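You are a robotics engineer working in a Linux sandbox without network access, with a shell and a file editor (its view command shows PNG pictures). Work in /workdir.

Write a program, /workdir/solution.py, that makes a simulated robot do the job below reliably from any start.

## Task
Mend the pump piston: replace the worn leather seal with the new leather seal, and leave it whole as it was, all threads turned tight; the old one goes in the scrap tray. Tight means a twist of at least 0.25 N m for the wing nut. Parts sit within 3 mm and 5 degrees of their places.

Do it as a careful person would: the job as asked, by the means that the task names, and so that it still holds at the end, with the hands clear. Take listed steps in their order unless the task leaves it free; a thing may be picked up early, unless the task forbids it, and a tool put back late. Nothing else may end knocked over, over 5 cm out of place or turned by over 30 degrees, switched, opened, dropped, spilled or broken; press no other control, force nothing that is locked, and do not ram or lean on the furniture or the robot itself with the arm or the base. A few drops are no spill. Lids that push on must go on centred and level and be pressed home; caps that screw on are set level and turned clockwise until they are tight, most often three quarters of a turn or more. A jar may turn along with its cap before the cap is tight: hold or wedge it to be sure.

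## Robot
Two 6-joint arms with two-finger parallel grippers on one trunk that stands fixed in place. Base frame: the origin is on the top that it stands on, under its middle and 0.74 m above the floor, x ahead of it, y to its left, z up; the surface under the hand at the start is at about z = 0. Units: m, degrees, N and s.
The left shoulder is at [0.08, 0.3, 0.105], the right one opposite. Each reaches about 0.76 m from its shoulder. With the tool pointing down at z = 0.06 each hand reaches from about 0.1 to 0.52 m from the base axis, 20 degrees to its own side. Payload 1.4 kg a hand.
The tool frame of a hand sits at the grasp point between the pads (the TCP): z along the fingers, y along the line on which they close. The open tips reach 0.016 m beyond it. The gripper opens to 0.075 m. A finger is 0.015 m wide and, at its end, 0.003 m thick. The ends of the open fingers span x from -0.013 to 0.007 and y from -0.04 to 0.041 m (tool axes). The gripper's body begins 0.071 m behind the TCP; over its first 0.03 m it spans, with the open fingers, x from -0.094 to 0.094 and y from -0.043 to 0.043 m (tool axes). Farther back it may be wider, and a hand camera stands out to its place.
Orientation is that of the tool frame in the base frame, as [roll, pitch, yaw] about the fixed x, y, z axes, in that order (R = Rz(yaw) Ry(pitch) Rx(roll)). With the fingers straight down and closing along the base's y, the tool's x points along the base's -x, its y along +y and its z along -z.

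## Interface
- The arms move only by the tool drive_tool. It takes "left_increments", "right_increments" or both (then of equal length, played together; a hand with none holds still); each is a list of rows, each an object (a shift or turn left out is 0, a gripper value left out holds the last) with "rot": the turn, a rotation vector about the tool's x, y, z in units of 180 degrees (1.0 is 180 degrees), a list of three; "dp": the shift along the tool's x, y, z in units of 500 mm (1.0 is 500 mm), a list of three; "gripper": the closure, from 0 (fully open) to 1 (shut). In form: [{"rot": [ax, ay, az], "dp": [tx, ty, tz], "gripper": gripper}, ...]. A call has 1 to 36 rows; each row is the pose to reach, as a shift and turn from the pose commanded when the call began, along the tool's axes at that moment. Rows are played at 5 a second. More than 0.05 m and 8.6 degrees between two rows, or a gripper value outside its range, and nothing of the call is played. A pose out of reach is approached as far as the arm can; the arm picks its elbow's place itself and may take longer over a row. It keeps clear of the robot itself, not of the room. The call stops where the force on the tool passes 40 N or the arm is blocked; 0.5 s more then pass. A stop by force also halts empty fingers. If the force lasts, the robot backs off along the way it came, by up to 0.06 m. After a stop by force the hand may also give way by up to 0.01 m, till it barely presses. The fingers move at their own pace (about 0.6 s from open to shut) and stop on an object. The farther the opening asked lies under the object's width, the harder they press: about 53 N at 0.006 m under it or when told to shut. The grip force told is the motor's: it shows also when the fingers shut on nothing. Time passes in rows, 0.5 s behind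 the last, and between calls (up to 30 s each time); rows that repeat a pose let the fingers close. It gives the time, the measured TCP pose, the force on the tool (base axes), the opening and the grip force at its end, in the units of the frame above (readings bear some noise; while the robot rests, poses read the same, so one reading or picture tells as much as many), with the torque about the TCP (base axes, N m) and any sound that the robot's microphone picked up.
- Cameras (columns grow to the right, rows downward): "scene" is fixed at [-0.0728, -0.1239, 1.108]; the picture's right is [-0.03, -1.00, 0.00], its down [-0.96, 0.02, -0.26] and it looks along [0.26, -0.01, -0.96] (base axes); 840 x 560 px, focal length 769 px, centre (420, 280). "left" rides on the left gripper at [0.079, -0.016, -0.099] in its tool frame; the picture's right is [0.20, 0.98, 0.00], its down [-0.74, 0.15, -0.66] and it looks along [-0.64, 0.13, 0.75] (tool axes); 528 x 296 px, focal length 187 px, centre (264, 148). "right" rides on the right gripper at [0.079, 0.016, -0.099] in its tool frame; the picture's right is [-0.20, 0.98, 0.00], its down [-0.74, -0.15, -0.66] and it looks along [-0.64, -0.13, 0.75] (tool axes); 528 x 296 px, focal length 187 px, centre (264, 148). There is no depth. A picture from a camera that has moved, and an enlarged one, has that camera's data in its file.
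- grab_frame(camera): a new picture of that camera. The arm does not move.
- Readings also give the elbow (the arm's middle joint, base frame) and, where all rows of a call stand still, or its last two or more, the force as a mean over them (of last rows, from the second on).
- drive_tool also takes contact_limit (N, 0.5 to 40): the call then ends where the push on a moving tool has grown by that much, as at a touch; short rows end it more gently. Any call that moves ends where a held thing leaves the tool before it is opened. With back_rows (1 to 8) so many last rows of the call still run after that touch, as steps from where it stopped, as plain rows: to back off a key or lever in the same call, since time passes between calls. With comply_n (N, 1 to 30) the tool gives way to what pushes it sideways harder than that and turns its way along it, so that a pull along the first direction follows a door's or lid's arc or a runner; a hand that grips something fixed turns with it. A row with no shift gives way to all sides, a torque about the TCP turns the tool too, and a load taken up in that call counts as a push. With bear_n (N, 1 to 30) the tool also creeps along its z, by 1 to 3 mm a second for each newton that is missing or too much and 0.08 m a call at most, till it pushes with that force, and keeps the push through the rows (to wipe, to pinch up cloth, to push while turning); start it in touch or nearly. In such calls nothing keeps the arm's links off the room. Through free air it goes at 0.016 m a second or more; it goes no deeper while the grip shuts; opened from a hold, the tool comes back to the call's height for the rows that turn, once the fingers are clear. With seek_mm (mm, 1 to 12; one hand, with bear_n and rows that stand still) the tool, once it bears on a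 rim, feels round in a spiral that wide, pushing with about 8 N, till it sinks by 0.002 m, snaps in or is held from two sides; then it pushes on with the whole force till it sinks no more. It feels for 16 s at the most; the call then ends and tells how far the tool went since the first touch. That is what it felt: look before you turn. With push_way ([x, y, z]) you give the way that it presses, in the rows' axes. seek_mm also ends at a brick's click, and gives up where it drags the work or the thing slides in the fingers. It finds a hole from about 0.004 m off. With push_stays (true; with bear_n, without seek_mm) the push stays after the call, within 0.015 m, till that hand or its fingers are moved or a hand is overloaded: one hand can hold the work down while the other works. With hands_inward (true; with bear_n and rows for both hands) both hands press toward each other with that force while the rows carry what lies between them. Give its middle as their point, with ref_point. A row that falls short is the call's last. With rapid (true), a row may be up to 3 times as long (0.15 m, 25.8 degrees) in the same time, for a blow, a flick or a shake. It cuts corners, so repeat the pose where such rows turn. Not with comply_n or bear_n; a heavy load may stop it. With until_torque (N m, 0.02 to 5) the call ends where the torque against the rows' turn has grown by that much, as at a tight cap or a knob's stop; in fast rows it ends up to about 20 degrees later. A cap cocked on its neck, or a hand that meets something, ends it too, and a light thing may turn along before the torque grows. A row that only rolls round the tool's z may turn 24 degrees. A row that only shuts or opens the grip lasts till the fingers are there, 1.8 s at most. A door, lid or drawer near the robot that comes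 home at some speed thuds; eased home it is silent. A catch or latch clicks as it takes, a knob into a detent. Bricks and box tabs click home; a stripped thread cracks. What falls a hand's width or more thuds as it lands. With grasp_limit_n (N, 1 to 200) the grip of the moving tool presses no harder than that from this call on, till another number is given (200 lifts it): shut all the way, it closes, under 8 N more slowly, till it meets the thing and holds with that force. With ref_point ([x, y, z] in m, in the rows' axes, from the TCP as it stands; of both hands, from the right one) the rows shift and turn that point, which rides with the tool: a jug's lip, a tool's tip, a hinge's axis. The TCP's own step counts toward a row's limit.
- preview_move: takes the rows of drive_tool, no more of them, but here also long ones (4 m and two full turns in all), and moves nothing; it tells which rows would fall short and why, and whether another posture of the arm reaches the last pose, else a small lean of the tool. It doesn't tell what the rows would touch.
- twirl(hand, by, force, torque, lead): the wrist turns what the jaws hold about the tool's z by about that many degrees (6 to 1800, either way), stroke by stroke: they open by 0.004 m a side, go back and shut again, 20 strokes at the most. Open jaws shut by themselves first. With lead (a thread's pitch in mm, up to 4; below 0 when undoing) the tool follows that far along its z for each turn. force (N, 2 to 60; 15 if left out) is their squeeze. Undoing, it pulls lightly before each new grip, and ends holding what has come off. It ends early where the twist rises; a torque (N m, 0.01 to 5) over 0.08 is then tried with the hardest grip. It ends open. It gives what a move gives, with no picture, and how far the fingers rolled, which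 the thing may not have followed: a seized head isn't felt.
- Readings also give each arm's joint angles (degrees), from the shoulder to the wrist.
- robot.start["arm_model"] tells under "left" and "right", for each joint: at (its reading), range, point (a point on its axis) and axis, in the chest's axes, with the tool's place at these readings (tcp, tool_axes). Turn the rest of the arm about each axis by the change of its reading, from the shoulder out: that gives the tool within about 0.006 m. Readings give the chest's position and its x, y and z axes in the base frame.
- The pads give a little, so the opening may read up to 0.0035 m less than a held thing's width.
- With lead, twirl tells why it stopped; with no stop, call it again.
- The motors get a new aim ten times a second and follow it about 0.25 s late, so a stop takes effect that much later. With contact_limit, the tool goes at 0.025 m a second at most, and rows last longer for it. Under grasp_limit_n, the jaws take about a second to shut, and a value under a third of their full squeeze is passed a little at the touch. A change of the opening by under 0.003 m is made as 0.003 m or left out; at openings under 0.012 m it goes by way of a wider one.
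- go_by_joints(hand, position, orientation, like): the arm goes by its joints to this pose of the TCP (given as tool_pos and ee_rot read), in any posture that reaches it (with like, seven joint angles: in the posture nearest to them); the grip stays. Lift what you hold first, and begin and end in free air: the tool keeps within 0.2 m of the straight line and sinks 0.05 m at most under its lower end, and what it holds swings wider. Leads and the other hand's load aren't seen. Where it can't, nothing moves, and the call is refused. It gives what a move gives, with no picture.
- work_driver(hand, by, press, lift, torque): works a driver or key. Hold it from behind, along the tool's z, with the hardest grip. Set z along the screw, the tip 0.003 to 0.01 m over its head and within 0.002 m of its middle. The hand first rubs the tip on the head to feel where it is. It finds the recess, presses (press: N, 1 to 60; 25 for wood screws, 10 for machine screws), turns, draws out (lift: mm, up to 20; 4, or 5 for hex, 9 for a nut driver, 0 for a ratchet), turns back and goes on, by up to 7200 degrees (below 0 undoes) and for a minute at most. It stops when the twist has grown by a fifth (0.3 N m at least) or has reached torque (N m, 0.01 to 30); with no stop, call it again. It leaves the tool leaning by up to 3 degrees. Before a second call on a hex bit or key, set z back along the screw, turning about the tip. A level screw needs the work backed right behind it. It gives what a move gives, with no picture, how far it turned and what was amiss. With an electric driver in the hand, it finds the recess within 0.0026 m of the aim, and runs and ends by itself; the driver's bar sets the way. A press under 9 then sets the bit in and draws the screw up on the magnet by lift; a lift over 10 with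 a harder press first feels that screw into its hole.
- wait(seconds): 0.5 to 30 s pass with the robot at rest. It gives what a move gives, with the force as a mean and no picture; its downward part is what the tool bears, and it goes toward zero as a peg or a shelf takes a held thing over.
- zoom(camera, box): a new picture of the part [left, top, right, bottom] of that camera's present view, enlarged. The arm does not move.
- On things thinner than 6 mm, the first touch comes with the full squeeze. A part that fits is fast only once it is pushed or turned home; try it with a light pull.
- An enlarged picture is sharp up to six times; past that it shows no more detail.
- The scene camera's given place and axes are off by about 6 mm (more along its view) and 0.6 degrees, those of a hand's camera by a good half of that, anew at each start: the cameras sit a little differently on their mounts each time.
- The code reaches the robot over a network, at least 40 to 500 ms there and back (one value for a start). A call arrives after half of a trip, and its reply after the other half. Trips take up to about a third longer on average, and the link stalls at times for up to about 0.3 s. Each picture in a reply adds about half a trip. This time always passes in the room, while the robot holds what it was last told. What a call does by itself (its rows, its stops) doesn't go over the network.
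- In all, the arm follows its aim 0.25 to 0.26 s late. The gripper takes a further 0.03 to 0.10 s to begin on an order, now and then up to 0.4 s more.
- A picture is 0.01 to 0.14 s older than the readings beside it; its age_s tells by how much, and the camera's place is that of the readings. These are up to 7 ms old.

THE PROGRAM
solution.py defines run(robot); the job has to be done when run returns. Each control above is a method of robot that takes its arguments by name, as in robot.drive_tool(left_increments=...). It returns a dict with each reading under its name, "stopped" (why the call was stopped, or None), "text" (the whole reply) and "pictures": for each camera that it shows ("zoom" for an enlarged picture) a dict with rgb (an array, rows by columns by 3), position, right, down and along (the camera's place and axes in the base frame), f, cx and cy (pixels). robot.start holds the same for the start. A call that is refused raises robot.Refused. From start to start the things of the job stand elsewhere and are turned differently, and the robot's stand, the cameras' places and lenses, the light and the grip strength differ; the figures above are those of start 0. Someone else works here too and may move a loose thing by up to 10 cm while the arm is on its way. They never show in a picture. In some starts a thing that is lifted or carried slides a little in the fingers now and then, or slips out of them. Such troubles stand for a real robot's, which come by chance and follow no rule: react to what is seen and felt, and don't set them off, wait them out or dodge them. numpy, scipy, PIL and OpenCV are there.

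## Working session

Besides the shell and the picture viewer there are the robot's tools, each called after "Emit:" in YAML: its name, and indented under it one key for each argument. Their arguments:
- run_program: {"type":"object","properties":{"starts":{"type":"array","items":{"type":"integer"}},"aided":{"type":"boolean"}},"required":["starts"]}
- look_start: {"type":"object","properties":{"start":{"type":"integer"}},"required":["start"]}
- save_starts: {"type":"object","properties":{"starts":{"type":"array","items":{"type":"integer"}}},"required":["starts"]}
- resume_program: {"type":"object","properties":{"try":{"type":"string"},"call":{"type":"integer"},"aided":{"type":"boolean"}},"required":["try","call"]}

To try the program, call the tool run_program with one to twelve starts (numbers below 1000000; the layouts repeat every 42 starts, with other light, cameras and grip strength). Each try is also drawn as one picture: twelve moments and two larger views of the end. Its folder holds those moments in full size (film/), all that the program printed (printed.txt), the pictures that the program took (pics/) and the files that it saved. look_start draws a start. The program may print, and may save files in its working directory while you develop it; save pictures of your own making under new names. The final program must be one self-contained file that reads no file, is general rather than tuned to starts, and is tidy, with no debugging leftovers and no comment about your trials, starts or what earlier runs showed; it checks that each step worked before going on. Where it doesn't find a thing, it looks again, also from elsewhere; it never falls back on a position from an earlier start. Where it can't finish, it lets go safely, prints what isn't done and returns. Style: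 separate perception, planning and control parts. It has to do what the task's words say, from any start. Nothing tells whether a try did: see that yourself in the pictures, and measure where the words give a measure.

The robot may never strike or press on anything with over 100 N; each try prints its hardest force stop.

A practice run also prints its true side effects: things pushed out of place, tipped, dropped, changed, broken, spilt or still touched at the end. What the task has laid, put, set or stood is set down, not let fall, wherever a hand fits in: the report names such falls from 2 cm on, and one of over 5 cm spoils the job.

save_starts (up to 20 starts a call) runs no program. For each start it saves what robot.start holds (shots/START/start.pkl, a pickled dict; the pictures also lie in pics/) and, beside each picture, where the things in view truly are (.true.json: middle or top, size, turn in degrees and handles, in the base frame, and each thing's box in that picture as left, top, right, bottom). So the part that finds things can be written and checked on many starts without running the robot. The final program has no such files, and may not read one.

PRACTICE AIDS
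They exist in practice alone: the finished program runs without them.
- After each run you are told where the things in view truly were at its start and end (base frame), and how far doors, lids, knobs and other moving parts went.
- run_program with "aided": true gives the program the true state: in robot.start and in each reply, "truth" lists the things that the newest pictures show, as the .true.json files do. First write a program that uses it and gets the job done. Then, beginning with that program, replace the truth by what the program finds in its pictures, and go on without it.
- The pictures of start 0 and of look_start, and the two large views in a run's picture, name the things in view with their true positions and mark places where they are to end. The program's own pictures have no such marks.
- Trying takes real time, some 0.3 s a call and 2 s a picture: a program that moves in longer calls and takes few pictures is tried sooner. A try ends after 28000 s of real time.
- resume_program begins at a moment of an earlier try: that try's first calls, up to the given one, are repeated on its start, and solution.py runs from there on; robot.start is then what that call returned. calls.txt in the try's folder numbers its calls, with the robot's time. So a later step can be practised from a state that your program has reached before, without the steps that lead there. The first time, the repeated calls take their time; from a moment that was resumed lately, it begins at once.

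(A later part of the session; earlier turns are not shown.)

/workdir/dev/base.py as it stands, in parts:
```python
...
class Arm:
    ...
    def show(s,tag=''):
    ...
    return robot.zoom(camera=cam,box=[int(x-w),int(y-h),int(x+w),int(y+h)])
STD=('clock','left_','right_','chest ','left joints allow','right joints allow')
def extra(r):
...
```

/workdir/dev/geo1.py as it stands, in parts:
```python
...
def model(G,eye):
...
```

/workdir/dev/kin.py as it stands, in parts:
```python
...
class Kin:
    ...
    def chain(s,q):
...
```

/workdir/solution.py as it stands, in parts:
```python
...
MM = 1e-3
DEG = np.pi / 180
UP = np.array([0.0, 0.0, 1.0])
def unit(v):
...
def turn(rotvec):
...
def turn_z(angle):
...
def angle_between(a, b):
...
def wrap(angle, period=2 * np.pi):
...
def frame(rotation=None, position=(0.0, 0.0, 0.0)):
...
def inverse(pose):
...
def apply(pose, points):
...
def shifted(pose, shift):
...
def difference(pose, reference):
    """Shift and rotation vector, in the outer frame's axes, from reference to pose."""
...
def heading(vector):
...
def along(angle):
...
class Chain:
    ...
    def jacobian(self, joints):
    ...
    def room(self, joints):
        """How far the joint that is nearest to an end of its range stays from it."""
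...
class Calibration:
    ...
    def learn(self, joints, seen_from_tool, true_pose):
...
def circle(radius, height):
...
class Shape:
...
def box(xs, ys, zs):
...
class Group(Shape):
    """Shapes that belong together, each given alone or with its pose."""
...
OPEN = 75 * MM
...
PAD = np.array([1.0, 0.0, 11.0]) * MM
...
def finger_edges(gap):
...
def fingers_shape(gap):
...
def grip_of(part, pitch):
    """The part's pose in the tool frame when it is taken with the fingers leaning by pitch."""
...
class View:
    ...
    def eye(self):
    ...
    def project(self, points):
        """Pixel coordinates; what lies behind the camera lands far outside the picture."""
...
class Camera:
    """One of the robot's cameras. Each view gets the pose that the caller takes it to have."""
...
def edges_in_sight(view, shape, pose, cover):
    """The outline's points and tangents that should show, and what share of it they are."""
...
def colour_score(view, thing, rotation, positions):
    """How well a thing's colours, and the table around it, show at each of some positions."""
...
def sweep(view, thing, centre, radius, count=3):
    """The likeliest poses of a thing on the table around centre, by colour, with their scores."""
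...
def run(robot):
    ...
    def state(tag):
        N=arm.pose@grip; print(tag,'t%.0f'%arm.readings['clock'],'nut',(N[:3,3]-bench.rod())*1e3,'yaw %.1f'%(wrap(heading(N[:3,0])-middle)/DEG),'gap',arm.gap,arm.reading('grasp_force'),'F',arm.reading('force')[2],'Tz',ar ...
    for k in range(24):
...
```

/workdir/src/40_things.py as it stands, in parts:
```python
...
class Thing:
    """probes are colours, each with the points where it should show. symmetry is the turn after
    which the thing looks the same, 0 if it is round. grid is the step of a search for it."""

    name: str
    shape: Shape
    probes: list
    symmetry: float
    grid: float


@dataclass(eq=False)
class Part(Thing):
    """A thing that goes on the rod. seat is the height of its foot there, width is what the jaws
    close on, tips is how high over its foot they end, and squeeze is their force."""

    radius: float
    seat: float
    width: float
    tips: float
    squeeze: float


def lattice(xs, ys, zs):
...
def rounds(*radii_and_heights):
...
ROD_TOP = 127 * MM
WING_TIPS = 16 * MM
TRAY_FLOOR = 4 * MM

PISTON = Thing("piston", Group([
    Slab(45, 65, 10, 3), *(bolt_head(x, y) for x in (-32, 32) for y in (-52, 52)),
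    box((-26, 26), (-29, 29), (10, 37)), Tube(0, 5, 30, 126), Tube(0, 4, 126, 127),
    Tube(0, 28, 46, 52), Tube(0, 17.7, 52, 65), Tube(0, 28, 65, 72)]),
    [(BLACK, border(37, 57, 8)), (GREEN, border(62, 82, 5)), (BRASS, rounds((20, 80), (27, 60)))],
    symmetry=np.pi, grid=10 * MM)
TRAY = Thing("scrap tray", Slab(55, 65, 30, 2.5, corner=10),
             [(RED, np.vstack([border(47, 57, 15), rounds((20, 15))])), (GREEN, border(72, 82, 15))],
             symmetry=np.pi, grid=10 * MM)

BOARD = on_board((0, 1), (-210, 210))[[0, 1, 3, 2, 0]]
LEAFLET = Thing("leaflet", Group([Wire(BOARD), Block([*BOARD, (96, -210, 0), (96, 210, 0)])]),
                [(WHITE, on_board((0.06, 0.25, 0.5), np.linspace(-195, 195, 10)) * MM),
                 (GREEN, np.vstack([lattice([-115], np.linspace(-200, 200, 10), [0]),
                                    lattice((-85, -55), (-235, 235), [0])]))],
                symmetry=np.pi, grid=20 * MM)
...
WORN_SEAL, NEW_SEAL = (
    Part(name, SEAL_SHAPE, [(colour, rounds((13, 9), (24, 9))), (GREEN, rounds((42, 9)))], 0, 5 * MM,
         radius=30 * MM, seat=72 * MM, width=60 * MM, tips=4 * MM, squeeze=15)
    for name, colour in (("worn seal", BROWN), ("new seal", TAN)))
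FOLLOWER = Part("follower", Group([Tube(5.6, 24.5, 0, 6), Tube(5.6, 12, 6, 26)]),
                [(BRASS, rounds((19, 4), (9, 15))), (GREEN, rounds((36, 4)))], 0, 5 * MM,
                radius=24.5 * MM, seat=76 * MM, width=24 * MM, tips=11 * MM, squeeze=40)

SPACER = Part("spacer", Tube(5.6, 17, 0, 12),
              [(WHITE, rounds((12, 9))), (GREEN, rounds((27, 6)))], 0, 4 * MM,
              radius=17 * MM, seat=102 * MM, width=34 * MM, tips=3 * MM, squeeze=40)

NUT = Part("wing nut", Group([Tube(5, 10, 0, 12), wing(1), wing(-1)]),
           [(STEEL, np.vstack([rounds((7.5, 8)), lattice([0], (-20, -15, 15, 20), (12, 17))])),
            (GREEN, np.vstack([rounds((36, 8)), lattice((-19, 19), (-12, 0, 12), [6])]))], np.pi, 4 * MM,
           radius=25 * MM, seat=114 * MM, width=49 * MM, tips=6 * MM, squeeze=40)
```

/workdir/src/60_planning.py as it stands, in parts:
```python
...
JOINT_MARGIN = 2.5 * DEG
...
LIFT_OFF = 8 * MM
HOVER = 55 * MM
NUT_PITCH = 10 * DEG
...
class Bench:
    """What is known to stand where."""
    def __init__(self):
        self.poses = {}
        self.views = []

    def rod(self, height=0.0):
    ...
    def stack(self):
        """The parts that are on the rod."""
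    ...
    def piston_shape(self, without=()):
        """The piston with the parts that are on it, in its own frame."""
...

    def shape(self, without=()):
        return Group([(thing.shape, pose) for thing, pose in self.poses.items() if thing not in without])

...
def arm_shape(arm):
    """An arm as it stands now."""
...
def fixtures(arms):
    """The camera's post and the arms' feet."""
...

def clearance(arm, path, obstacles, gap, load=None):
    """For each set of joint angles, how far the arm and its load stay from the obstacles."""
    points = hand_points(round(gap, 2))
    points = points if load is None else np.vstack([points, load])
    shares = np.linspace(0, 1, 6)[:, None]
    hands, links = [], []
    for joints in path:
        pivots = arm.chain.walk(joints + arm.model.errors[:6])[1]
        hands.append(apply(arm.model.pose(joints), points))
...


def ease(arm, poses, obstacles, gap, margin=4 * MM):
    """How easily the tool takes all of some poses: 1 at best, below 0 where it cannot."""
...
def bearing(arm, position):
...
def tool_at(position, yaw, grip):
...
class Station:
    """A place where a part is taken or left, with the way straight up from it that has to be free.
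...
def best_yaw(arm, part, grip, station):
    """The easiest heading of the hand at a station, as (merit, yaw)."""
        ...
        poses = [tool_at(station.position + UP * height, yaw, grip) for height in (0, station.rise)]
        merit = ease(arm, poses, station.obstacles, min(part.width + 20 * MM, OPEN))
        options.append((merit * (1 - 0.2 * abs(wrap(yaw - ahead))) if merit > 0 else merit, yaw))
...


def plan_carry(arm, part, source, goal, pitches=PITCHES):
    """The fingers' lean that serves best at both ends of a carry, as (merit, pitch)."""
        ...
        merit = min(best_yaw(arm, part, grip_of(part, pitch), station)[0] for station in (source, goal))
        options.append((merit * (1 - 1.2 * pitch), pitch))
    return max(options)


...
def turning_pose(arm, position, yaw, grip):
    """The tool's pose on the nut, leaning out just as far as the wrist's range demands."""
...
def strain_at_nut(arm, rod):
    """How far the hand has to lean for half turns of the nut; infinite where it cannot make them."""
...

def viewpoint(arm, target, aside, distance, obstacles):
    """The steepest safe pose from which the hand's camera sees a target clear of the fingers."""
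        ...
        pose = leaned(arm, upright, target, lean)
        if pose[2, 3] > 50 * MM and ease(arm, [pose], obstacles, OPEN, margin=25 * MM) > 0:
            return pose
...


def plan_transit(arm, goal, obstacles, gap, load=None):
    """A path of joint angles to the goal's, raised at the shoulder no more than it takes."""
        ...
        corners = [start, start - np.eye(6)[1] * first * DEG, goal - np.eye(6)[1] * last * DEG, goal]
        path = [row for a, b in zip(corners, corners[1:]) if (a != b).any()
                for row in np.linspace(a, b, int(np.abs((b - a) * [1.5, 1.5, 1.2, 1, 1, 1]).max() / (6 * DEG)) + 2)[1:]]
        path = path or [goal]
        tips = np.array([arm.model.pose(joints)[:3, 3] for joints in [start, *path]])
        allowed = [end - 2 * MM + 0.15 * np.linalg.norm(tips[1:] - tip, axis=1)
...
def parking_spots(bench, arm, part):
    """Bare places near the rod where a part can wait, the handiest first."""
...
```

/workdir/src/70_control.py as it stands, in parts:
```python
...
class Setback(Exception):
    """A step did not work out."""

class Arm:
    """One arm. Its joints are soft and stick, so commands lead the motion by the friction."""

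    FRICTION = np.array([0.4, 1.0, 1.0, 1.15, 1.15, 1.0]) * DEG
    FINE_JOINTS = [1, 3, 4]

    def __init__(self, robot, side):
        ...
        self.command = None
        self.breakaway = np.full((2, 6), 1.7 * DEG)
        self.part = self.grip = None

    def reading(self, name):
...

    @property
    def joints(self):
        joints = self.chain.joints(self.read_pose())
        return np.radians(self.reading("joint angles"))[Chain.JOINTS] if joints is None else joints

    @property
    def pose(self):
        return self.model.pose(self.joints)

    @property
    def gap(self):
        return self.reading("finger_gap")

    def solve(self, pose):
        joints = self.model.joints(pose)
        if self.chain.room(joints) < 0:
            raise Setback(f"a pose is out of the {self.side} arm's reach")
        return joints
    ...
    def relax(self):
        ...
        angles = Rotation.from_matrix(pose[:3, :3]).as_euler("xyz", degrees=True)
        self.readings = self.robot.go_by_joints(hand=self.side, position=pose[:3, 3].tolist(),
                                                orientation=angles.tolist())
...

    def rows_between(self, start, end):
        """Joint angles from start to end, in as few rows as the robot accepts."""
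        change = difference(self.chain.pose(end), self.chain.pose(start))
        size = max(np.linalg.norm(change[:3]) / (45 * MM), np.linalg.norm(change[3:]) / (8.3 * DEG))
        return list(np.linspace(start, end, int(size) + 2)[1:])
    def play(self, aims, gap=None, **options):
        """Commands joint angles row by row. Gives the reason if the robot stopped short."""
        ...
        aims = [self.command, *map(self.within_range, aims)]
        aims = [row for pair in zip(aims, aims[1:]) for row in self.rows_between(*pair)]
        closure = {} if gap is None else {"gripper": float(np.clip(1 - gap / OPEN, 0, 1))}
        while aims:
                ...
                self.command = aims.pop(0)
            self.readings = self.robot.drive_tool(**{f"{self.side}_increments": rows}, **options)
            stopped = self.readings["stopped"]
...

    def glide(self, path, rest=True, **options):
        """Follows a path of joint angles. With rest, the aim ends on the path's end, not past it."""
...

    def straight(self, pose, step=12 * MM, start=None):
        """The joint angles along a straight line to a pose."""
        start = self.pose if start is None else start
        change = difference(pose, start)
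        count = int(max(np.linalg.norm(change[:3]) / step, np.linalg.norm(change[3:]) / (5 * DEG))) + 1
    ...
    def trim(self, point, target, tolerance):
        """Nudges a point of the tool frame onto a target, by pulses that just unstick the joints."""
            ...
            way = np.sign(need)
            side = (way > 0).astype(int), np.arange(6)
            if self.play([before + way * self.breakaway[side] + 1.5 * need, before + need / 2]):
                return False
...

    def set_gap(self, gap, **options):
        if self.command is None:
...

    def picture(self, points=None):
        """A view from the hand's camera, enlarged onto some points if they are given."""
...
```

View /workdir/view/a.png

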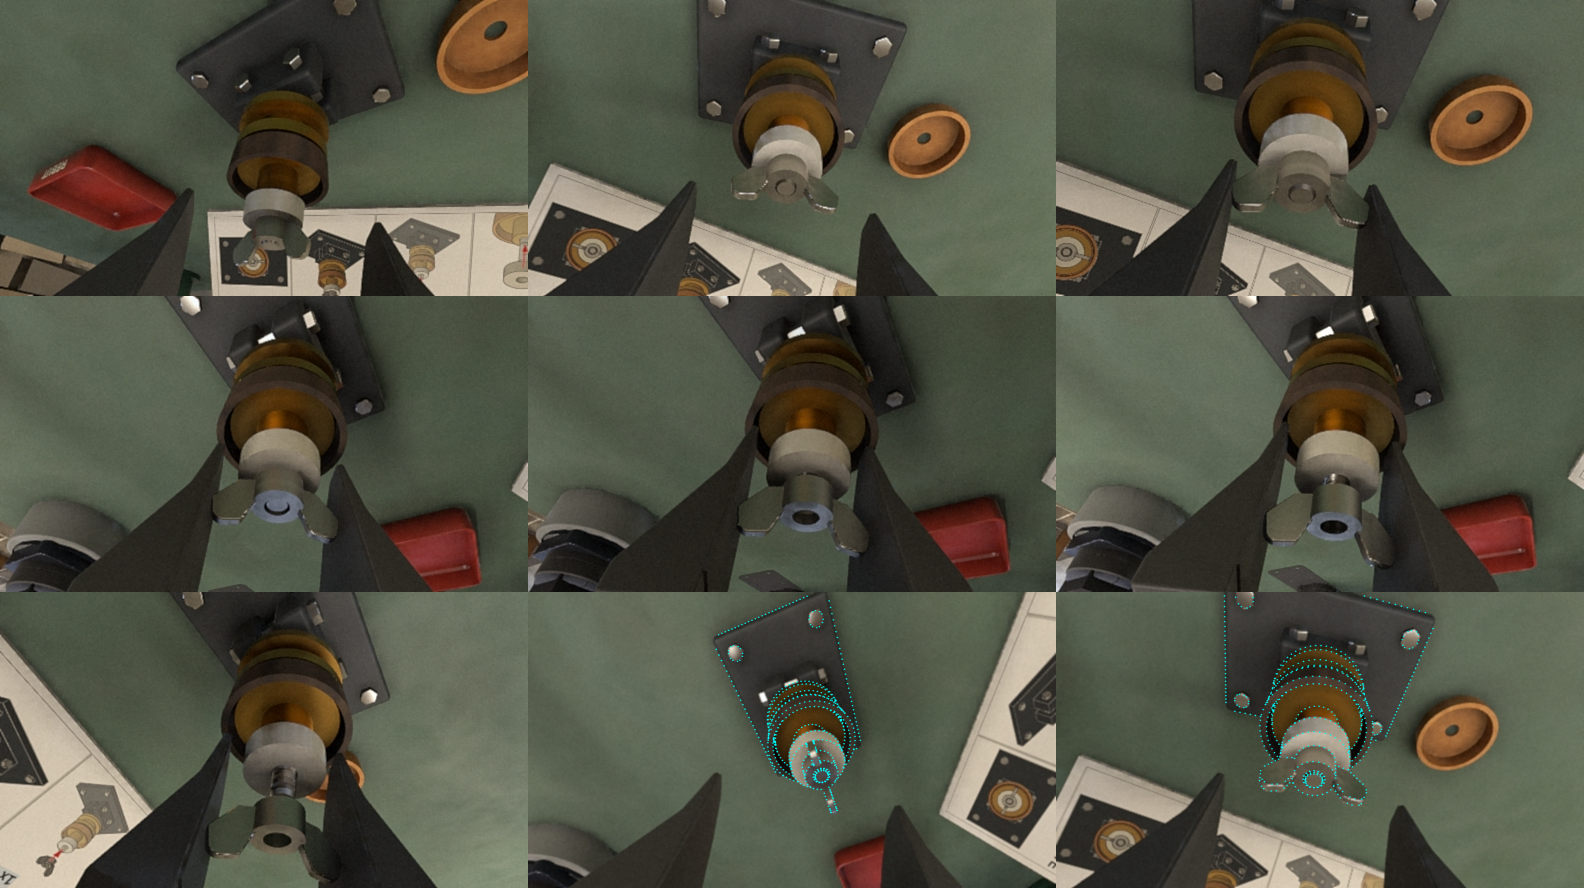

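```bash
cd /workdir; python - <<'E'
s=open('src/70_control.py').read()
s=s.replace('''    FRICTION = np.array([0.4, 1.0, 1.0, 1.15, 1.15, 1.0]) * DEG
''','''    FRICTION = np.array([[0.4, 1.15, 1.2, 1.15, 1.15, 1.0], [0.4, 0.85, 0.85, 1.15, 1.15, 1.0]]) * DEG
''')
s=s.replace('''        self.breakaway = np.full((2, 6), 1.7 * DEG)
''','''        self.lead = self.FRICTION.copy()
        self.breakaway = np.full((2, 6), 1.7 * DEG)
''')
s=s.replace('''    def rows_between(self, start, end):
        """Joint angles from start to end, in as few rows as the robot accepts."""
        change = difference(self.chain.pose(end), self.chain.pose(start))
''','''    def rows_between(self, start, end, rapid):
        """Joint angles from start to end, in as few rows as the robot accepts."""
        change = difference(self.chain.pose(end), self.chain.pose(start)) / (3 if rapid else 1)
''')
s=s.replace('''        aims = [row for pair in zip(aims, aims[1:]) for row in self.rows_between(*pair)]
''','''        aims = [row for start, end in zip(aims, aims[1:])
                for row in self.rows_between(start, end, options.get("rapid"))]
''')
a=s.index("    def glide"); b=s.index("    def straight")
s=s[:a]+'''    def glide(self, path, free=True, **options):
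        """Follows a path of joint angles. A move through free air also teaches the friction."""
        anchor, way, run, aims = self.joints, np.zeros(6), np.zeros(6), []
        for joints in path:
            step = np.where(np.abs(joints - anchor) > 0.2 * DEG, joints - anchor, 0.0)
            run = np.where(step * run < 0, step, run + step)
            anchor, way = anchor + step, np.sign(run)
            aims.append(joints + way * self.lead[by_way(way)])
        stopped = self.play([*aims, aims[-1], path[-1]], **options)
        if free and not stopped:
            shortfall = (path[-1] - self.joints) * way * (np.abs(run) > 1.5 * DEG)
            self.lead[by_way(way)] += 0.4 * shortfall
            self.lead = np.clip(self.lead, 0.4 * self.FRICTION, 1.6 * self.FRICTION)
        return stopped

'''+s[b:]
s=s.replace("            side = (way > 0).astype(int), np.arange(6)\n","            side = by_way(way)\n")
s=s.replace('''class Arm:''','''def by_way(way):
    """Indexes a table that has a row for each way of turning and a column for each joint."""
    return (way > 0).astype(int), np.arange(6)


class Arm:''')
s=s.replace('''    def straight(self, pose, step=12 * MM, start=None):
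        """The joint angles along a straight line to a pose."""
        start = self.pose if start is None else start
''','''    def straight(self, pose, step=12 * MM):
        """The joint angles along a straight line to a pose."""
        start = self.pose
''')
s=s.replace('''    def picture(self''','''    @property
    def load_pose(self):
        return self.pose @ self.grip

    def load_points(self):
        """Points around the held part, in the tool frame."""
        if self.part is None:
            return None
        radius = self.part.radius / MM
        return apply(self.grip, rounds((radius, 0), (radius / 2, 0), (radius, 15)))

    def cover(self):
        """What of the hand and its load stands in its camera's way."""
        load = [(self.part.shape, self.load_pose)] if self.part else []
        return Group([(fingers_shape(self.gap), self.pose), *load])

    def picture(self''')
open('src/70_control.py','w').write(s)
E
cat > src/55_finding.py <<'E'

ON_TABLE = np.r_[20 * MM, 20 * MM, 3 * MM, 0.5 * DEG, 0.5 * DEG, 15 * DEG]


def spread_of(thing, spread):
    """Keeps a round thing from turning about its own axis in a fit."""
    return spread if thing.symmetry else np.r_[spread[:5], 0.01 * DEG]


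def turned(pose, angles):
    return [pose @ frame(turn_z(angle * DEG)) for angle in angles]


def around(pose, half, low, high):
    """The corners of an upright box around a pose, given in mm."""
    return pose[:3, 3] + lattice((-half, half), (-half, half), (low, high))


def candidates(view, thing, centre, radius, cover=Shape()):
    """Places on the table where a thing's colours show, with its shape fitted there, best first."""
    found = []
    for colour, guess in sweep(view, thing, centre, radius):
        if colour > thing.least_colour:
            fit = match(view, thing.shape, turned(guess, (-20, -10, -5, 0, 5, 10, 20) if thing.symmetry else [0]),
                        spread_of(thing, ON_TABLE), cover, reach=2.5 * thing.grid)
            colour = colour_score(view, thing, fit.pose[:3, :3], fit.pose[None, :3, 3])[0]
            found.append((colour * fit.support * min(1.0, 1.3 * fit.seen), fit))
    return sorted(found, key=lambda entry: -entry[0])


def sight_fingers(view, tool, gap):
    """The true pose of the tool, from its fingertips in a hand's view."""
    sight = unit(tool[:3, 3] - view.eye)
    guesses = [shifted(tool, sight * depth * MM) for depth in range(-12, 13, 4)]
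    return match(view, finger_edges(gap), guesses, np.r_[[5 * MM] * 3, [0.01 * DEG] * 3], reach=12 * MM)


def sight_piston(view, shape, expected, cover, rough):
    """The piston in a hand's view. With rough, the arm's own errors are still unknown."""
    if not rough:
        return match(view, shape, [expected], np.r_[[4 * MM] * 3, [0.6 * DEG] * 3], cover, 12 * MM, swing=True)
    sight = unit(expected[:3, 3] - view.eye)
    guesses = [pose for depth in (-30, -15, 0, 15, 30)
               for pose in turned(shifted(expected, sight * depth * MM), (-8, -4, 0, 4, 8))]
    return match(view, shape, guesses, np.r_[[20 * MM] * 3, [5 * DEG] * 3], cover, 55 * MM, swing=True)


def sight_on_rod(view, part, foot, heights, yaws, cover):
    """A part on the rod, whose foot is given, near one of some heights and headings."""
    guesses = [frame(turn_z(yaw), foot + UP * height) for height in heights for yaw in yaws]
    spread = np.r_[0.7 * MM, 0.7 * MM, 4 * MM, 1 * DEG, 1 * DEG, 10 * DEG]
    return match(view, part.shape, guesses, spread_of(part, spread), cover, reach=1 * MM)


def sight_held(view, part, expected, tool, cover):
    """A part in the fingers, which may have slid or swivelled there."""
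    pivot = apply(tool, PAD)
    spread = spread_of(part, np.r_[[4 * MM] * 3, [4 * DEG] * 3])
    fit = match(view, part.shape, [expected], spread, cover, reach=5 * MM)
    if fit.support > part.least_support + 0.1:
        return fit
    guesses = [frame(turn(tool[:3, 1] * swivel * DEG), pivot - UP * drop * MM) @ shifted(expected, -pivot)
               for swivel in range(-30, 31, 10) for drop in (-4, 0, 4, 8)]
    return max(fit, match(view, part.shape, guesses, spread, cover, reach=10 * MM), key=lambda m: m.support)

E
python - <<'E'
s=open('/workdir/src/40_things.py').read()
s=s.replace('''    grid: float

''','''    grid: float
    least_colour = 0.4
    least_support = 0.4

''',1)
s=s.replace('''BOARD = on_board''','''TRAY_WALLS = Group([box((side * 50, side * 55), (-65, 65), (0, 30)) for side in (1, -1)]
                   + [box((-55, 55), (side * 60, side * 65), (0, 30)) for side in (1, -1)])

BOARD = on_board''')
s=s.replace("TRAY_FLOOR = 4 * MM\n","THREAD_LEAD = 1.5 * MM\nTRAY_FLOOR = 4 * MM\n")
open('/workdir/src/40_things.py','w').write(s)
s=open('/workdir/src/60_planning.py').read()
s=s.replace('''    def shape(self, without=()):''','''    def stand(self, thing, pose):
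        """Notes a thing as standing upright."""
        self.poses[thing] = frame(turn_z(heading(pose[:3, 0])), pose[:3, 3])

    def shape(self, without=()):''')
s=s.replace('''        options.append((merit * (1 - 1.2 * pitch), pitch))''','''        options.append((merit * (1 - 1.2 * pitch) if merit > 0 else merit, pitch))''')
s=s.replace('''def viewpoint(arm, target, aside, distance, obstacles):''','''def viewpoint(arm, target, aside, distance, obstacles, margin=25 * MM):''').replace("ease(arm, [pose], obstacles, OPEN, margin=25 * MM)","ease(arm, [pose], obstacles, OPEN, margin)")
s+='''
def tray_stations(bench, arm, obstacles):
    """Places on the tray's floor for the worn seal, from the middle toward the arm."""
    tray = bench.poses[TRAY]
    walls = Group([obstacles, (TRAY_WALLS, tray)])
    toward = np.clip(tray[:3, :3].T @ -along(bearing(arm, tray[:3, 3])) * 25, [-10, -18, 0], [10, 18, 0]) * MM
    return [Station(apply(tray, toward * share + UP * TRAY_FLOOR), 40 * MM, walls) for share in (0, 0.5, 1)]

'''
open('/workdir/src/60_planning.py','w').write(s)
E
cat > src/80_skills.py <<'E'

# ======================================================================== skills

class Hand:
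    """What one arm can do at the bench, with its camera to guide it."""

    STOWED = np.array([80, -28, 105, 74, 90, 0]) * DEG
    CALIBRATION_VIEWS = [(0, 270), (45, 250), (85, 220), (-85, 220), (-45, 240), (0, 220),
                         (25, 290), (-25, 290), (65, 200), (-65, 200)]

    def __init__(self, arm, other, bench):
        self.arm, self.other, self.bench = arm, other, bench
        self.stowed = self.knows_fingers = False

    # ---- moving

    def obstacles(self, without=()):
        return Group([self.bench.shape(without), fixtures([self.arm, self.other]), arm_shape(self.other)])

    def check(self, stopped):
        """Raises a setback if a move was cut short or the held part is gone."""
        arm = self.arm
        if arm.part and not self.holds(arm.part):
            part, self.bench.poses[arm.part] = arm.part, arm.load_pose
            arm.part = None
            self.bench.lost.add(part)
            raise Setback(f"the {part.name} left the fingers")
        if stopped:
            raise Setback(f"the {arm.side} arm stopped: {stopped}")

    def holds(self, part):
        return -7 * MM < self.arm.gap - part.width < 3 * MM and self.arm.reading("grasp_force") > 3

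    def travel(self, goal, gap=OPEN):
        """Goes around whatever is in the way to a pose, or to a set of joint angles."""
        arm = self.arm
        goal = arm.solve(goal) if goal.ndim == 2 else goal
        path = plan_transit(arm, goal, self.obstacles(), arm.gap if arm.part else gap, arm.load_points())
        if path is None:
            raise Setback(f"the {arm.side} arm finds no free way")
        self.stowed = False
        self.check(arm.glide(path, gap=None if arm.part else gap))

    def slide(self, pose, step=12 * MM, free=False):
        self.check(self.arm.glide(self.arm.straight(pose, step), free))

    def stow(self):
        """Draws the arm in above everything on the bench and swings it out to its side."""
        arm = self.arm
        if self.stowed:
            return
        folded = np.r_[arm.joints[0], self.STOWED[1:]]
        aside = np.r_[self.STOWED[0] * np.sign(arm.chain.base[1] * arm.chain.axes[0, 2]), self.STOWED[1:]]
        if arm.model.sightings:
            self.travel(aside)
        else:
            raised = arm.joints - np.eye(6)[1] * 15 * DEG
            corners = [arm.joints, raised, folded, aside]
            self.check(arm.glide([row for a, b in zip(corners, corners[1:]) for row in joint_line(a, b)]))
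        self.stowed = True

    def view_from_above(self, target, distance, asides=(0, 30, -30, 60, -60)):
        for aside in asides:
            pose = viewpoint(self.arm, target, aside * DEG, distance, self.obstacles())
            if pose is not None:
                self.travel(pose)
                return True
        return False

    # ---- looking

    def calibrate(self):
        """Learns the arm's errors from views of the piston with the wrist turned in many ways."""
        arm = self.arm
        for aside, distance in self.CALIBRATION_VIEWS:
            if len(arm.model.sightings) >= 6 and self.knows_fingers:
                break
            if not self.view_from_above(self.bench.rod(60 * MM), distance * MM, [aside]):
                continue
            rough = len(arm.model.sightings) < 3
            view = arm.picture() if rough or not self.knows_fingers else self.piston_picture()
            if not self.knows_fingers:
                fingers = sight_fingers(view, arm.pose, arm.gap)
                if fingers.support < 0.75:
                    continue
                arm.mount, self.knows_fingers = inverse(fingers.pose) @ view.pose, True
                view.pose = arm.pose @ arm.mount
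            self.see_rod(view, rough=rough)
        if len(arm.model.sightings) < 3:
            raise Setback(f"the {arm.side} hand cannot make out the piston")

    def piston_picture(self):
        return self.arm.picture(apply(self.bench.poses[PISTON], lattice((-55, 55), (-75, 75), (0, 150))))

    def see_rod(self, view, without=(), rough=False):
        """Where the rod's foot is for this arm as it stands, or None. Good views teach the arm."""
        arm, piston = self.arm, self.bench.poses[PISTON]
        fit = sight_piston(view, self.bench.piston_shape(without), piston, arm.cover(), rough)
        if fit.support < 0.5:
            return None
        top = frame(None, UP * ROD_TOP)
        seen = inverse(arm.pose) @ fit.pose @ top
        if fit.seen > 0.7 and not any(np.abs(arm.joints - known).max() < 3 * DEG for known, *_ in arm.model.sightings):
            arm.model.learn(arm.joints, seen, piston @ top)
            view.pose = arm.pose @ arm.mount
        return (arm.pose @ seen)[:3, 3] - UP * ROD_TOP

    def see_on_rod(self, part, heights, yaws=(0.0,)):
        """The rod's foot and the pose of a part on the rod, which is None if it does not show."""
        view = self.piston_picture()
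        foot = self.see_rod(view, without=[part])
        if foot is None:
            raise Setback("the piston does not show")
        below = (self.bench.piston_shape(without=[part]), shifted(self.bench.poses[PISTON], foot - self.bench.rod()))
        fit = sight_on_rod(view, part, foot, heights, yaws, Group([self.arm.cover(), below]))
        if fit.support < part.least_support:
            return foot, None
        self.bench.stand(part, shifted(fit.pose, self.bench.rod(fit.pose[2, 3] - foot[2]) - fit.pose[:3, 3]))
        return foot, fit.pose

    def see_held(self, view=None):
        """Measures how the part lies in the fingers."""
        arm = self.arm
        view = view or arm.picture(around(arm.load_pose, 40, -10, 30))
        fit = sight_held(view, arm.part, arm.load_pose, arm.pose, Group([(fingers_shape(arm.gap), arm.pose)]))
        if fit.support < arm.part.least_support:
            raise Setback(f"the {arm.part.name} does not show in the fingers")
        arm.grip = inverse(arm.pose) @ fit.pose

    def see_on_table(self, thing):
        """Looks for a thing where it should be, then all around. Tells whether it showed."""
        arm, expected = self.arm, self.bench.poses[thing]
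        cover = Group([arm.cover(), self.bench.shape(without=[thing, LEAFLET, TRAY])])
        frames = [(None, 0.16)] if thing is TRAY else [(around(expected, 50, 0, 30), 0.03), (None, 0.16)]
        for points, radius in frames:
            found = candidates(arm.picture(points), thing, expected[:3, 3] * [1, 1, 0], radius, cover)
            if found and found[0][0] > 0.3:
                self.bench.stand(thing, found[0][1].pose)
                return True
        return False

    # ---- taking and leaving

    def station_of(self, part):
        """Where a part is to be taken from."""
        pose = self.bench.poses[part]
        yaws = [heading(pose[:3, 0]) + half for half in (0, np.pi)] if part.symmetry else None
        if part in self.bench.stack():
            return self.rod_station(part)
        return Station(pose[:3, 3], 30 * MM, self.obstacles(without=[part]), yaws)

    def rod_station(self, part):
        return Station(self.bench.rod(part.seat), ROD_TOP + LIFT_OFF - part.seat,
                       self.obstacles(without=[part, PISTON, *self.bench.stack()]))

    def heading_at(self, part, grip, station):
        merit, yaw = best_yaw(self.arm, part, grip, station)
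        if merit < 0:
            raise Setback(f"the {self.arm.side} hand has no room for the {part.name}")
        return yaw

    def backed_off(self, pose):
        """A pose behind another along the fingers, as far back as the arm reaches."""
        poses = [shifted(pose, -pose[:3, 2] * back) for back in np.linspace(HOVER, 0, 12)]
        return next((p for p in poses if self.arm.chain.room(self.arm.model.joints(p)) > JOINT_MARGIN), pose)

    def close_on(self, part, position, yaw, grip):
        """Goes in along the fingers, and grips a part that stands at a position."""
        arm = self.arm
        target = tool_at(position, yaw, grip)
        self.slide(shifted(target, UP * 2 * MM), free=True)
        arm.trim(grip[:3, 3], position, 0.9 * MM)
        stopped = arm.set_gap(0.0, grasp_limit_n=part.squeeze)
        if stopped or not self.holds(part):
            arm.set_gap(part.opening)
            self.slide(self.backed_off(target))
            self.bench.lost.add(part)
            raise Setback(f"the fingers missed the {part.name}")
        grip = inverse(arm.pose) @ frame(turn_z(yaw), position)
        arm.part, arm.grip = part, shifted(grip, [0, -grip[1, 3], 0])
        del self.bench.poses[part]

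    def take(self, part, pitch):
        """Takes a part off the rod or off the table, and lifts it clear."""
        grip = grip_of(part, pitch)
        for _ in range(4):
            station = self.station_of(part)
            yaw = self.heading_at(part, grip, station)
            self.travel(self.backed_off(tool_at(station.position, yaw, grip)), part.opening)
            if part in self.bench.stack():
                break
            if not self.see_on_table(part):
                self.bench.lost.add(part)
                raise Setback(f"the {part.name} is not where it was")
            before, station = station, self.station_of(part)
            if part.symmetry:
                yaw += wrap(station.yaws[0] - yaw, np.pi)
            if np.linalg.norm(station.position - before.position) < 12 * MM:
                break
        self.close_on(part, station.position, yaw, grip)
        self.slide(shifted(self.arm.pose, UP * station.rise))

    def let_go(self):
        arm = self.arm
        part, arm.part = arm.part, None
        self.bench.stand(part, arm.load_pose)
        self.check(arm.set_gap(part.opening))
        self.slide(self.backed_off(arm.pose))

    def set_down(self, station):
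        """Stands the held part on the table or on the tray's floor."""
        arm, part = self.arm, self.arm.part
        yaw = self.heading_at(part, arm.grip, station)
        self.travel(tool_at(station.position + UP * station.rise, yaw, arm.grip))
        self.slide(tool_at(station.position - UP * 2.5 * MM, yaw, arm.grip), step=8 * MM)
        if arm.load_pose[2, 3] - station.position[2] > 9 * MM:
            self.slide(shifted(arm.pose, UP * station.rise))
            raise Setback(f"something is in the way of the {part.name}")
        self.let_go()

    # ---- the rod

    def line_up(self, yaw):
        """Brings the held part's hole just over the rod's end. Gives the rod's foot."""
        arm = self.arm
        for _ in range(6):
            view = self.piston_picture()
            foot = self.see_rod(view)
            if foot is None:
                raise Setback("the piston does not show")
            self.see_held(view)
            target = foot + UP * (ROD_TOP + 3 * MM)
            miss, tilt = target - arm.load_pose[:3, 3], angle_between(arm.load_pose[:3, 2], UP)
            if np.linalg.norm(miss[:2]) < 0.5 * MM and abs(miss[2]) < 2 * MM and tilt < 2 * DEG:
                break
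            if np.linalg.norm(miss) > 3 * MM or tilt > 1.5 * DEG:
                self.slide(tool_at(target + UP * MM, yaw, arm.grip), free=True)
            arm.trim(arm.grip[:3, 3], target, 0.35 * MM)
        return foot

    def start_on_rod(self, yaw, depth):
        """Gets the held part's hole onto the rod's end, by some depth. Gives the rod's foot."""
        arm, part = self.arm, self.arm.part
        self.travel(tool_at(self.bench.rod(ROD_TOP + LIFT_OFF), yaw, arm.grip))
        for _ in range(4):
            foot = self.line_up(yaw)
            self.check(arm.sink(arm.load_pose[2, 3] - foot[2] - ROD_TOP + depth + 2 * MM))
            view = self.piston_picture()
            foot = self.see_rod(view)
            if foot is None:
                raise Setback("the piston does not show")
            self.see_held(view)
            offset = arm.load_pose[:3, 3] - foot
            if offset[2] < ROD_TOP - 2 * MM and np.linalg.norm(offset[:2]) < 2 * MM:
                return foot
            self.slide(shifted(arm.pose, UP * LIFT_OFF))
        raise Setback(f"the {part.name} does not go onto the rod")

    def put_on_rod(self):
        """Slides the held part down the rod to its seat, and sees that it lies there."""
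        arm, part = self.arm, self.arm.part
        yaw = self.heading_at(part, arm.grip, self.rod_station(part))
        foot = self.start_on_rod(yaw, 5 * MM)
        self.slide(tool_at(foot + UP * (part.seat - 2.5 * MM), yaw, arm.grip), step=6 * MM)
        self.let_go()
        foot, pose = self.see_on_rod(part, part.seat + np.array([0, 4, 8]) * MM)
        if pose is None or abs(pose[2, 3] - foot[2] - part.seat) > 2 * MM:
            self.bench.lost.add(part)
            raise Setback(f"the {part.name} is not on its seat")

    # ---- the nut

    def swing(self, position, start, end, grip, step):
        """The joint angles that turn the hand about the rod from one heading to another."""
        yaws = np.linspace(start, end, int(abs(end - start) / step) + 2)[1:]
        return [self.arm.solve(turning_pose(self.arm, position, yaw, grip)) for yaw in yaws]

    def reach_for_nut(self, grip):
        """Brings the open fingers beside the wings. Gives the nut's place and the hand's heading."""
        arm = self.arm
        middle = bearing(arm, self.bench.rod())
        if not self.view_from_above(self.bench.rod(70 * MM), 190 * MM):
            raise Setback("the nut cannot be looked at")
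        heights = NUT.seat + np.array([0, 3, 6, 9]) * MM
        foot, pose = self.see_on_rod(NUT, heights, np.arange(0, 180, 10) * DEG)
        if pose is None:
            self.bench.lost.add(NUT)
            raise Setback("the wing nut does not show on the rod")
        position = np.r_[foot[:2], pose[2, 3]]
        yaw = middle + wrap(heading(pose[:3, 0]) - middle, np.pi)
        self.travel(self.backed_off(turning_pose(arm, position, yaw, grip)))
        self.slide(turning_pose(arm, position, yaw, grip), free=True)
        return position, yaw

    def grip_nut(self, position, yaw, grip):
        arm = self.arm
        wings = apply(grip, UP * WING_TIPS)
        arm.trim(wings, position + UP * WING_TIPS, 1.8 * MM)
        if arm.set_gap(0.0, grasp_limit_n=NUT.squeeze) or not self.holds(NUT):
            arm.set_gap(OPEN)
            raise Setback("the fingers missed the nut's wings")

    def go_round(self, position, yaw, to, grip):
        """Lets go of the nut and turns the open hand back for another stroke."""
        arm = self.arm
        self.check(arm.play([arm.joints]) or arm.set_gap(OPEN))
        self.check(arm.glide(self.swing(position, yaw, to, grip, 21 * DEG), rapid=True))

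    def unscrew(self):
        """Turns the nut off by half turns, pulling lightly after each, and lifts it clear."""
        arm, grip = self.arm, grip_of(NUT, NUT_PITCH)
        position, yaw = self.reach_for_nut(grip)
        end = bearing(arm, position) + np.pi / 2
        for stroke in range(40):
            self.grip_nut(position, yaw, grip)
            held = inverse(arm.pose) @ frame(turn_z(yaw), position)
            position = position + UP * THREAD_LEAD * (end - yaw) / (2 * np.pi)
            path = self.swing(position, yaw, end, grip, 21 * DEG if stroke else 6 * DEG)
            self.check(arm.glide(path, free=False, rapid=bool(stroke)))
            rest = arm.pose[2, 3]
            self.check(arm.sink(-6 * MM))
            if arm.pose[2, 3] - rest > 3.5 * MM:
                arm.part, arm.grip = NUT, shifted(grip, (held[:3, 3] - grip[:3, 3]) * [1, 0, 1])
                del self.bench.poses[NUT]
                clear = np.r_[position[:2], self.bench.rod(ROD_TOP + LIFT_OFF)[2]]
                self.slide(turning_pose(arm, clear, end, arm.grip))
                return
            yaw = end - np.pi
            self.go_round(position, end, yaw, grip)
        raise Setback("the wing nut does not come off")

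    def start_nut(self):
        """Sets the held nut on the rod's end and gives it its first turn."""
        arm = self.arm
        middle = bearing(arm, self.bench.rod())
        foot = self.start_on_rod(middle + 30 * DEG, 4 * MM)
        position = np.r_[foot[:2], arm.load_pose[2, 3] - 3 * MM]
        self.check(arm.glide(self.swing(position, middle + 30 * DEG, middle - np.pi / 2, arm.grip, 6 * DEG), free=False))
        arm.part = None
        self.bench.stand(NUT, arm.load_pose)
        self.check(arm.play([arm.joints]) or arm.set_gap(OPEN))
        self.slide(self.backed_off(arm.pose))

E
python - <<'E'
s=open('/workdir/src/70_control.py').read()
s=s.replace('''    def set_gap(''','''    def sink(self, depth):
        """Goes down, or up, by the shoulder alone; the other joints stay stuck and so hold the aim."""
        start = self.joints
        rate = self.chain.jacobian(start)[2, 1]
        return self.glide(np.linspace(start, start - np.eye(6)[1] * depth / rate, 3)[1:], free=False)

    def set_gap(''')
open('/workdir/src/70_control.py','w').write(s)
s=open('/workdir/src/60_planning.py').read()
a=s.index("        path = [row for a, b in zip(corners"); b=s.index("        tips = np.array")
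s=s[:a]+'''        path = [row for a, b in zip(corners, corners[1:]) for row in joint_line(a, b)] or [goal]
'''+s[b:]
s=s.replace('''def plan_transit(''','''def joint_line(start, end):
    """Steps of joint angles from start to end, at a pace that suits a row each."""
    longest = np.abs((end - start) * [1.3, 1.3, 1.1, 1, 1, 1]).max()
    return list(np.linspace(start, end, int(np.ceil(longest / (7 * DEG))) + 1)[1:])


def plan_transit(''')
s=s.replace("        self.views = []\n","        self.lost = set()\n        self.views = []\n")
s=s.replace("min(part.width + 20 * MM, OPEN))","part.opening)")
open('/workdir/src/60_planning.py','w').write(s)
s=open('/workdir/src/40_things.py').read()
s=s.replace('''    squeeze: float
''','''    opening: float
    squeeze: float
''').replace("tips=4 * MM, squeeze","tips=4 * MM, opening=75 * MM, squeeze").replace("tips=11 * MM, squeeze","tips=12 * MM, opening=38 * MM, squeeze").replace("tips=3 * MM, squeeze","tips=3 * MM, opening=54 * MM, squeeze").replace("tips=6 * MM, squeeze","tips=6 * MM, opening=70 * MM, squeeze")
open('/workdir/src/40_things.py','w').write(s)
E
cat > src/90_job.py <<'E'

# ======================================================================== the job

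class Job:
    def __init__(self, robot):
        self.bench = Bench()
        self.scene = Camera(robot, "scene")
        left, right = Arm(robot, "left"), Arm(robot, "right")
        self.hands = [Hand(left, right, self.bench), Hand(right, left, self.bench)]
        self.fitter = None

    def survey(self):
        bench, best = self.bench, {}
        for hand in self.hands:
            hand.stow()
        bench.views = [self.scene.whole, self.scene.picture(self.scene.whole.pose)]
        for view, thing in itertools.product(bench.views, (PISTON, NEW_SEAL, TRAY, LEAFLET)):
            for score, fit in candidates(view, thing, np.array([0.3, 0.0, 0.0]), 0.62)[:1]:
                if score > best.get(thing, 0.1):
                    best[thing] = score
                    bench.stand(thing, shifted(fit.pose, -UP * fit.pose[2, 3]))
        self.stack_up()
        view = self.scene.picture(self.scene.whole.pose, around(bench.poses[PISTON], 90, 0, 140))
        fit = match(view, bench.piston_shape(), turned(bench.poses[PISTON], range(-20, 21, 5)),
                    np.r_[20 * MM, 20 * MM, 0.1 * MM, 0.01 * DEG, 0.01 * DEG, 15 * DEG], reach=30 * MM)
        if fit.support > 0.4:
            bench.stand(PISTON, fit.pose)
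            self.stack_up()
        self.fitter = min(self.hands, key=lambda hand: (strain_at_nut(hand.arm, bench.rod()),
                                                        np.linalg.norm(hand.arm.chain.base - bench.rod())))

    def stack_up(self):
        for part in (WORN_SEAL, FOLLOWER, SPACER, NUT):
            self.bench.poses[part] = shifted(self.bench.poses[PISTON], UP * part.seat)

    def call(self, hand):
        """Gives a hand the bench to itself, ready for fine work."""
        for other in self.hands:
            if other is not hand:
                other.stow()
        if not hand.arm.model.sightings:
            hand.calibrate()
        return hand

    def parking_station(self, hand, part, grip):
        for spot in itertools.islice(parking_spots(self.bench, hand.arm, part), 25):
            station = Station(spot, 30 * MM, hand.obstacles(without=[part]))
            if best_yaw(hand.arm, part, grip, station)[0] > 0.7:
                return station
        raise Setback(f"there is no room to put the {part.name} aside")

    def put_aside(self, part):
        hand = self.call(self.fitter)
        if part is NUT:
            hand.unscrew()
        else:
            station = hand.station_of(part)
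            hand.take(part, plan_carry(hand.arm, part, station, station)[1])
        hand.see_held()
        hand.set_down(self.parking_station(hand, part, hand.arm.grip))
        if not hand.see_on_table(part):
            raise Setback(f"the {part.name} does not show where it was put")

    def choose(self, part, goals_of):
        options = []
        for hand in self.hands:
            source = hand.station_of(part)
            for goal in goals_of(hand):
                merit, pitch = plan_carry(hand.arm, part, source, goal)
                options.append((merit * (1 if hand.arm.model.sightings else 0.3), pitch, hand))
        merit, pitch, hand = max(options, key=lambda option: option[0])
        if merit <= 0:
            raise Setback(f"no hand can carry the {part.name}")
        return hand, pitch

    def scrap(self, part):
        goals = lambda hand: tray_stations(self.bench, hand.arm, hand.obstacles(without=[part, TRAY]))
        hand, pitch = self.choose(part, goals)
        self.call(hand).take(part, pitch)
        hand.see_held()
        if not (hand.view_from_above(self.bench.poses[TRAY][:3, 3], 220 * MM) and hand.see_on_table(TRAY)):
            raise Setback("the tray does not show")
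        hand.set_down(max(goals(hand), key=lambda goal: best_yaw(hand.arm, part, hand.arm.grip, goal)))
        hand.arm.picture()

    def fit(self, part):
        hand, pitch = self.choose(part, lambda hand: [hand.rod_station(part)])
        self.call(hand).take(part, pitch)
        hand.see_held()
        hand.put_on_rod()

    def screw_on(self):
        hand = self.call(self.fitter)
        hand.take(NUT, NUT_PITCH)
        hand.see_held()
        hand.start_nut()
        hand.reach_for_nut(grip_of(NUT, NUT_PITCH))


def run(robot):
    job = Job(robot)
    job.survey()
    for part in (NUT, SPACER, FOLLOWER):
        job.put_aside(part)
    job.scrap(WORN_SEAL)
    for part in (NEW_SEAL, FOLLOWER, SPACER):
        job.fit(part)
    job.screw_on()
E
cat > dev/harness.py <<'E'


# ---- development harness
import pickle as _pk, time as _time, os as _os
np.set_printoptions(precision=2, suppress=True, linewidth=200)
_LOG = open('log.txt', 'w'); _S = dict(clock=0, calls=0, pic=0, depth=0, fits=[], job=None)
def log(*a): print('%5.1f #%-3d' % (_S['clock'], _S['calls']) + '  ' * _S['depth'], *a, file=_LOG, flush=True)
class _Spy:
    def __init__(s, r): s.r = r; s.start = r.start; s.Refused = r.Refused
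    def __getattr__(s, n):
        f = getattr(s.r, n)
        def g(**k):
            r = f(**k); _S['calls'] += 1; _S['clock'] = r.get('clock', _S['clock'])
            x = [l for l in r['text'].split('\n') if l and not l.startswith(('clock', 'left_', 'right_', 'chest ', 'left joints allow', 'right joints allow'))]
            if n in ('drive_tool', 'go_by_joints', 'wait') and (x or r['stopped']): log('!!', n, r['stopped'], ' | '.join(x)[:400])
            return r
        return g
def _name(shape):
    for t in (PISTON, TRAY, LEAFLET, NEW_SEAL, FOLLOWER, SPACER, NUT):
        if t.shape is shape: return t.name.split()[-1]
    return 'stack' if isinstance(shape, Group) and shape.members[0][0] is PISTON.shape else 'fingers'
_match = match
def match(view, shape, guesses, spread, cover=Shape(), *a, **k):
    m = _match(view, shape, guesses, spread, cover, *a, **k)
    if not hasattr(view, 'tag'): view.tag = _S['calls']; view.im = cv2.resize(view.rgb, None, fx=2, fy=2)[..., ::-1].copy()
    col = (255, 255, 0) if m.support > 0.4 else (0, 0, 255)
    for u in view.project(edges_in_sight(view, shape, m.pose, cover)[0]) * 2: cv2.circle(view.im, tuple(int(x) for x in np.round((u - 0.5) * 16)), 13, col, -1, cv2.LINE_AA, 4)
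    cv2.imwrite('fit%03d.jpg' % view.tag, view.im)
    g = min(guesses, key=lambda g: np.linalg.norm(difference(m.pose, g) * [1, 1, 1, .03, .03, .03]))
    log('match', _name(shape), 'pic', view.tag, 'sup %.2f seen %.2f' % (m.support, m.seen), 'at', (m.pose[:3, 3] * 1e3).round(1), 'd', (difference(m.pose, g) * ([1e3] * 3 + [57.3] * 3)).round(1))
    _S['fits'].append(dict(tag=view.tag, name=_name(shape), pose=m.pose, cam=view.pose, f=view.focal, c=view.centre, support=m.support, tools=[(h.arm.side, h.arm.pose, h.arm.gap) for h in _S['job'].hands] if _S['job'] else None))
    return m
def _fmt(x):
    if isinstance(x, Thing): return x.name
    if isinstance(x, Hand): return x.arm.side
    if isinstance(x, Station): return 'St%s' % (x.position * 1e3).round(0)
    if isinstance(x, np.ndarray): return str(((x[:3, 3] if x.ndim == 2 else x) * 1e3).round(1))
    if isinstance(x, (tuple, list)): return '(' + ' '.join(map(_fmt, x[:4])) + ')'
    if isinstance(x, float): return '%.3f' % x
    return str(x) if isinstance(x, (int, str, bool, type(None), np.bool_)) else '.'
def _trace(cls, names, after=None):
    for n in names:
        if not hasattr(cls, n): continue
        def wrap_(f, n=n):
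            def g(self, *a, **k):
                if after is None: log(n, *map(_fmt, a))
                _S['depth'] += 1; c0 = _S['calls']
                try: r = f(self, *a, **k)
                except Setback as e:
                    _S['depth'] -= 1
                    if not getattr(e, 'told', 0): e.told = 1; log('SETBACK in', n, e)
                    raise
                _S['depth'] -= 1
                if after: log(n, after(self, r, *a, **k), 'calls', _S['calls'] - c0)
                elif r is not None: log('->', _fmt(r))
                return r
            return g
        setattr(cls, n, wrap_(getattr(cls, n)))
_ft = lambda s: 'F%s Tz %.2f gap %.1f/%.0f' % (np.round(s.reading('force')), s.reading('ft_torque')[2], s.gap * 1e3, s.reading('grasp_force'))
_trace(Arm, ['glide'], lambda s, r, path, *a, **k: '%s n%d err %s q %s at %s %s' % (s.side[0], len(path), (difference(s.pose, s.model.pose(path[-1]))[:3] * 1e3).round(1), ((s.joints - path[-1]) / DEG).round(1), (s.pose[:3, 3] * 1e3).round(0), _ft(s)))
_trace(Arm, ['trim'], lambda s, r, p, t, tol: '%s err %s' % (r, ((apply(s.pose, p) - t) * 1e3).round(1)))
_trace(Arm, ['set_gap'], lambda s, r, *a, **k: _ft(s))
_trace(Hand, ['see_held'], lambda s, r, *a, **k: 'grip %s tilt %.1f' % ((s.arm.grip[:3, 3] * 1e3).round(1), angle_between(s.arm.load_pose[:3, 2], UP) / DEG))
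_trace(Hand, [n for n in vars(Hand) if not n.startswith('_') and callable(getattr(Hand, n)) and n not in ('see_held', 'obstacles', 'check', 'holds', 'travel', 'slide', 'piston_picture', 'station_of', 'rod_station', 'backed_off', 'swing', 'view_from_above', 'see_rod', 'grip_nut', 'go_round', 'heading_at')])
_trace(Job, [n for n in vars(Job) if not n.startswith('_') and n not in ('stack_up', 'call')])
_init = Job.__init__
def _new(self, robot): _init(self, robot); _S['job'] = self
Job.__init__ = _new
_run = run
def run(robot):
    t = _time.time()
    try: _run(_Spy(robot))
    finally:
        _pk.dump(_S['fits'], open('fits.pkl', 'wb')); log('end; real %.0f cpu %.0f' % (_time.time() - t, _time.process_time()))
        for h in _S['job'].hands: log(h.arm.side, 'errors', h.arm.model.errors / h.arm.model.SPREAD, 'lead', (h.arm.lead / DEG).ravel(), 'break', (h.arm.breakaway / DEG)[:, [1, 3, 4]].ravel())
E
cat > build.sh <<'E'
#!/bin/bash
# usage: build.sh [extra files appended]
cd /workdir; cat src/*.py "$@" > solution.py; python -c "
import ast;ast.parse(open('solution.py').read())"; python -m pyflakes solution.py 2>/dev/null | head; wc -l solution.py
E
chmod +x build.sh; ./build.sh dev/harness.py
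```

```text
1712 solution.py
```

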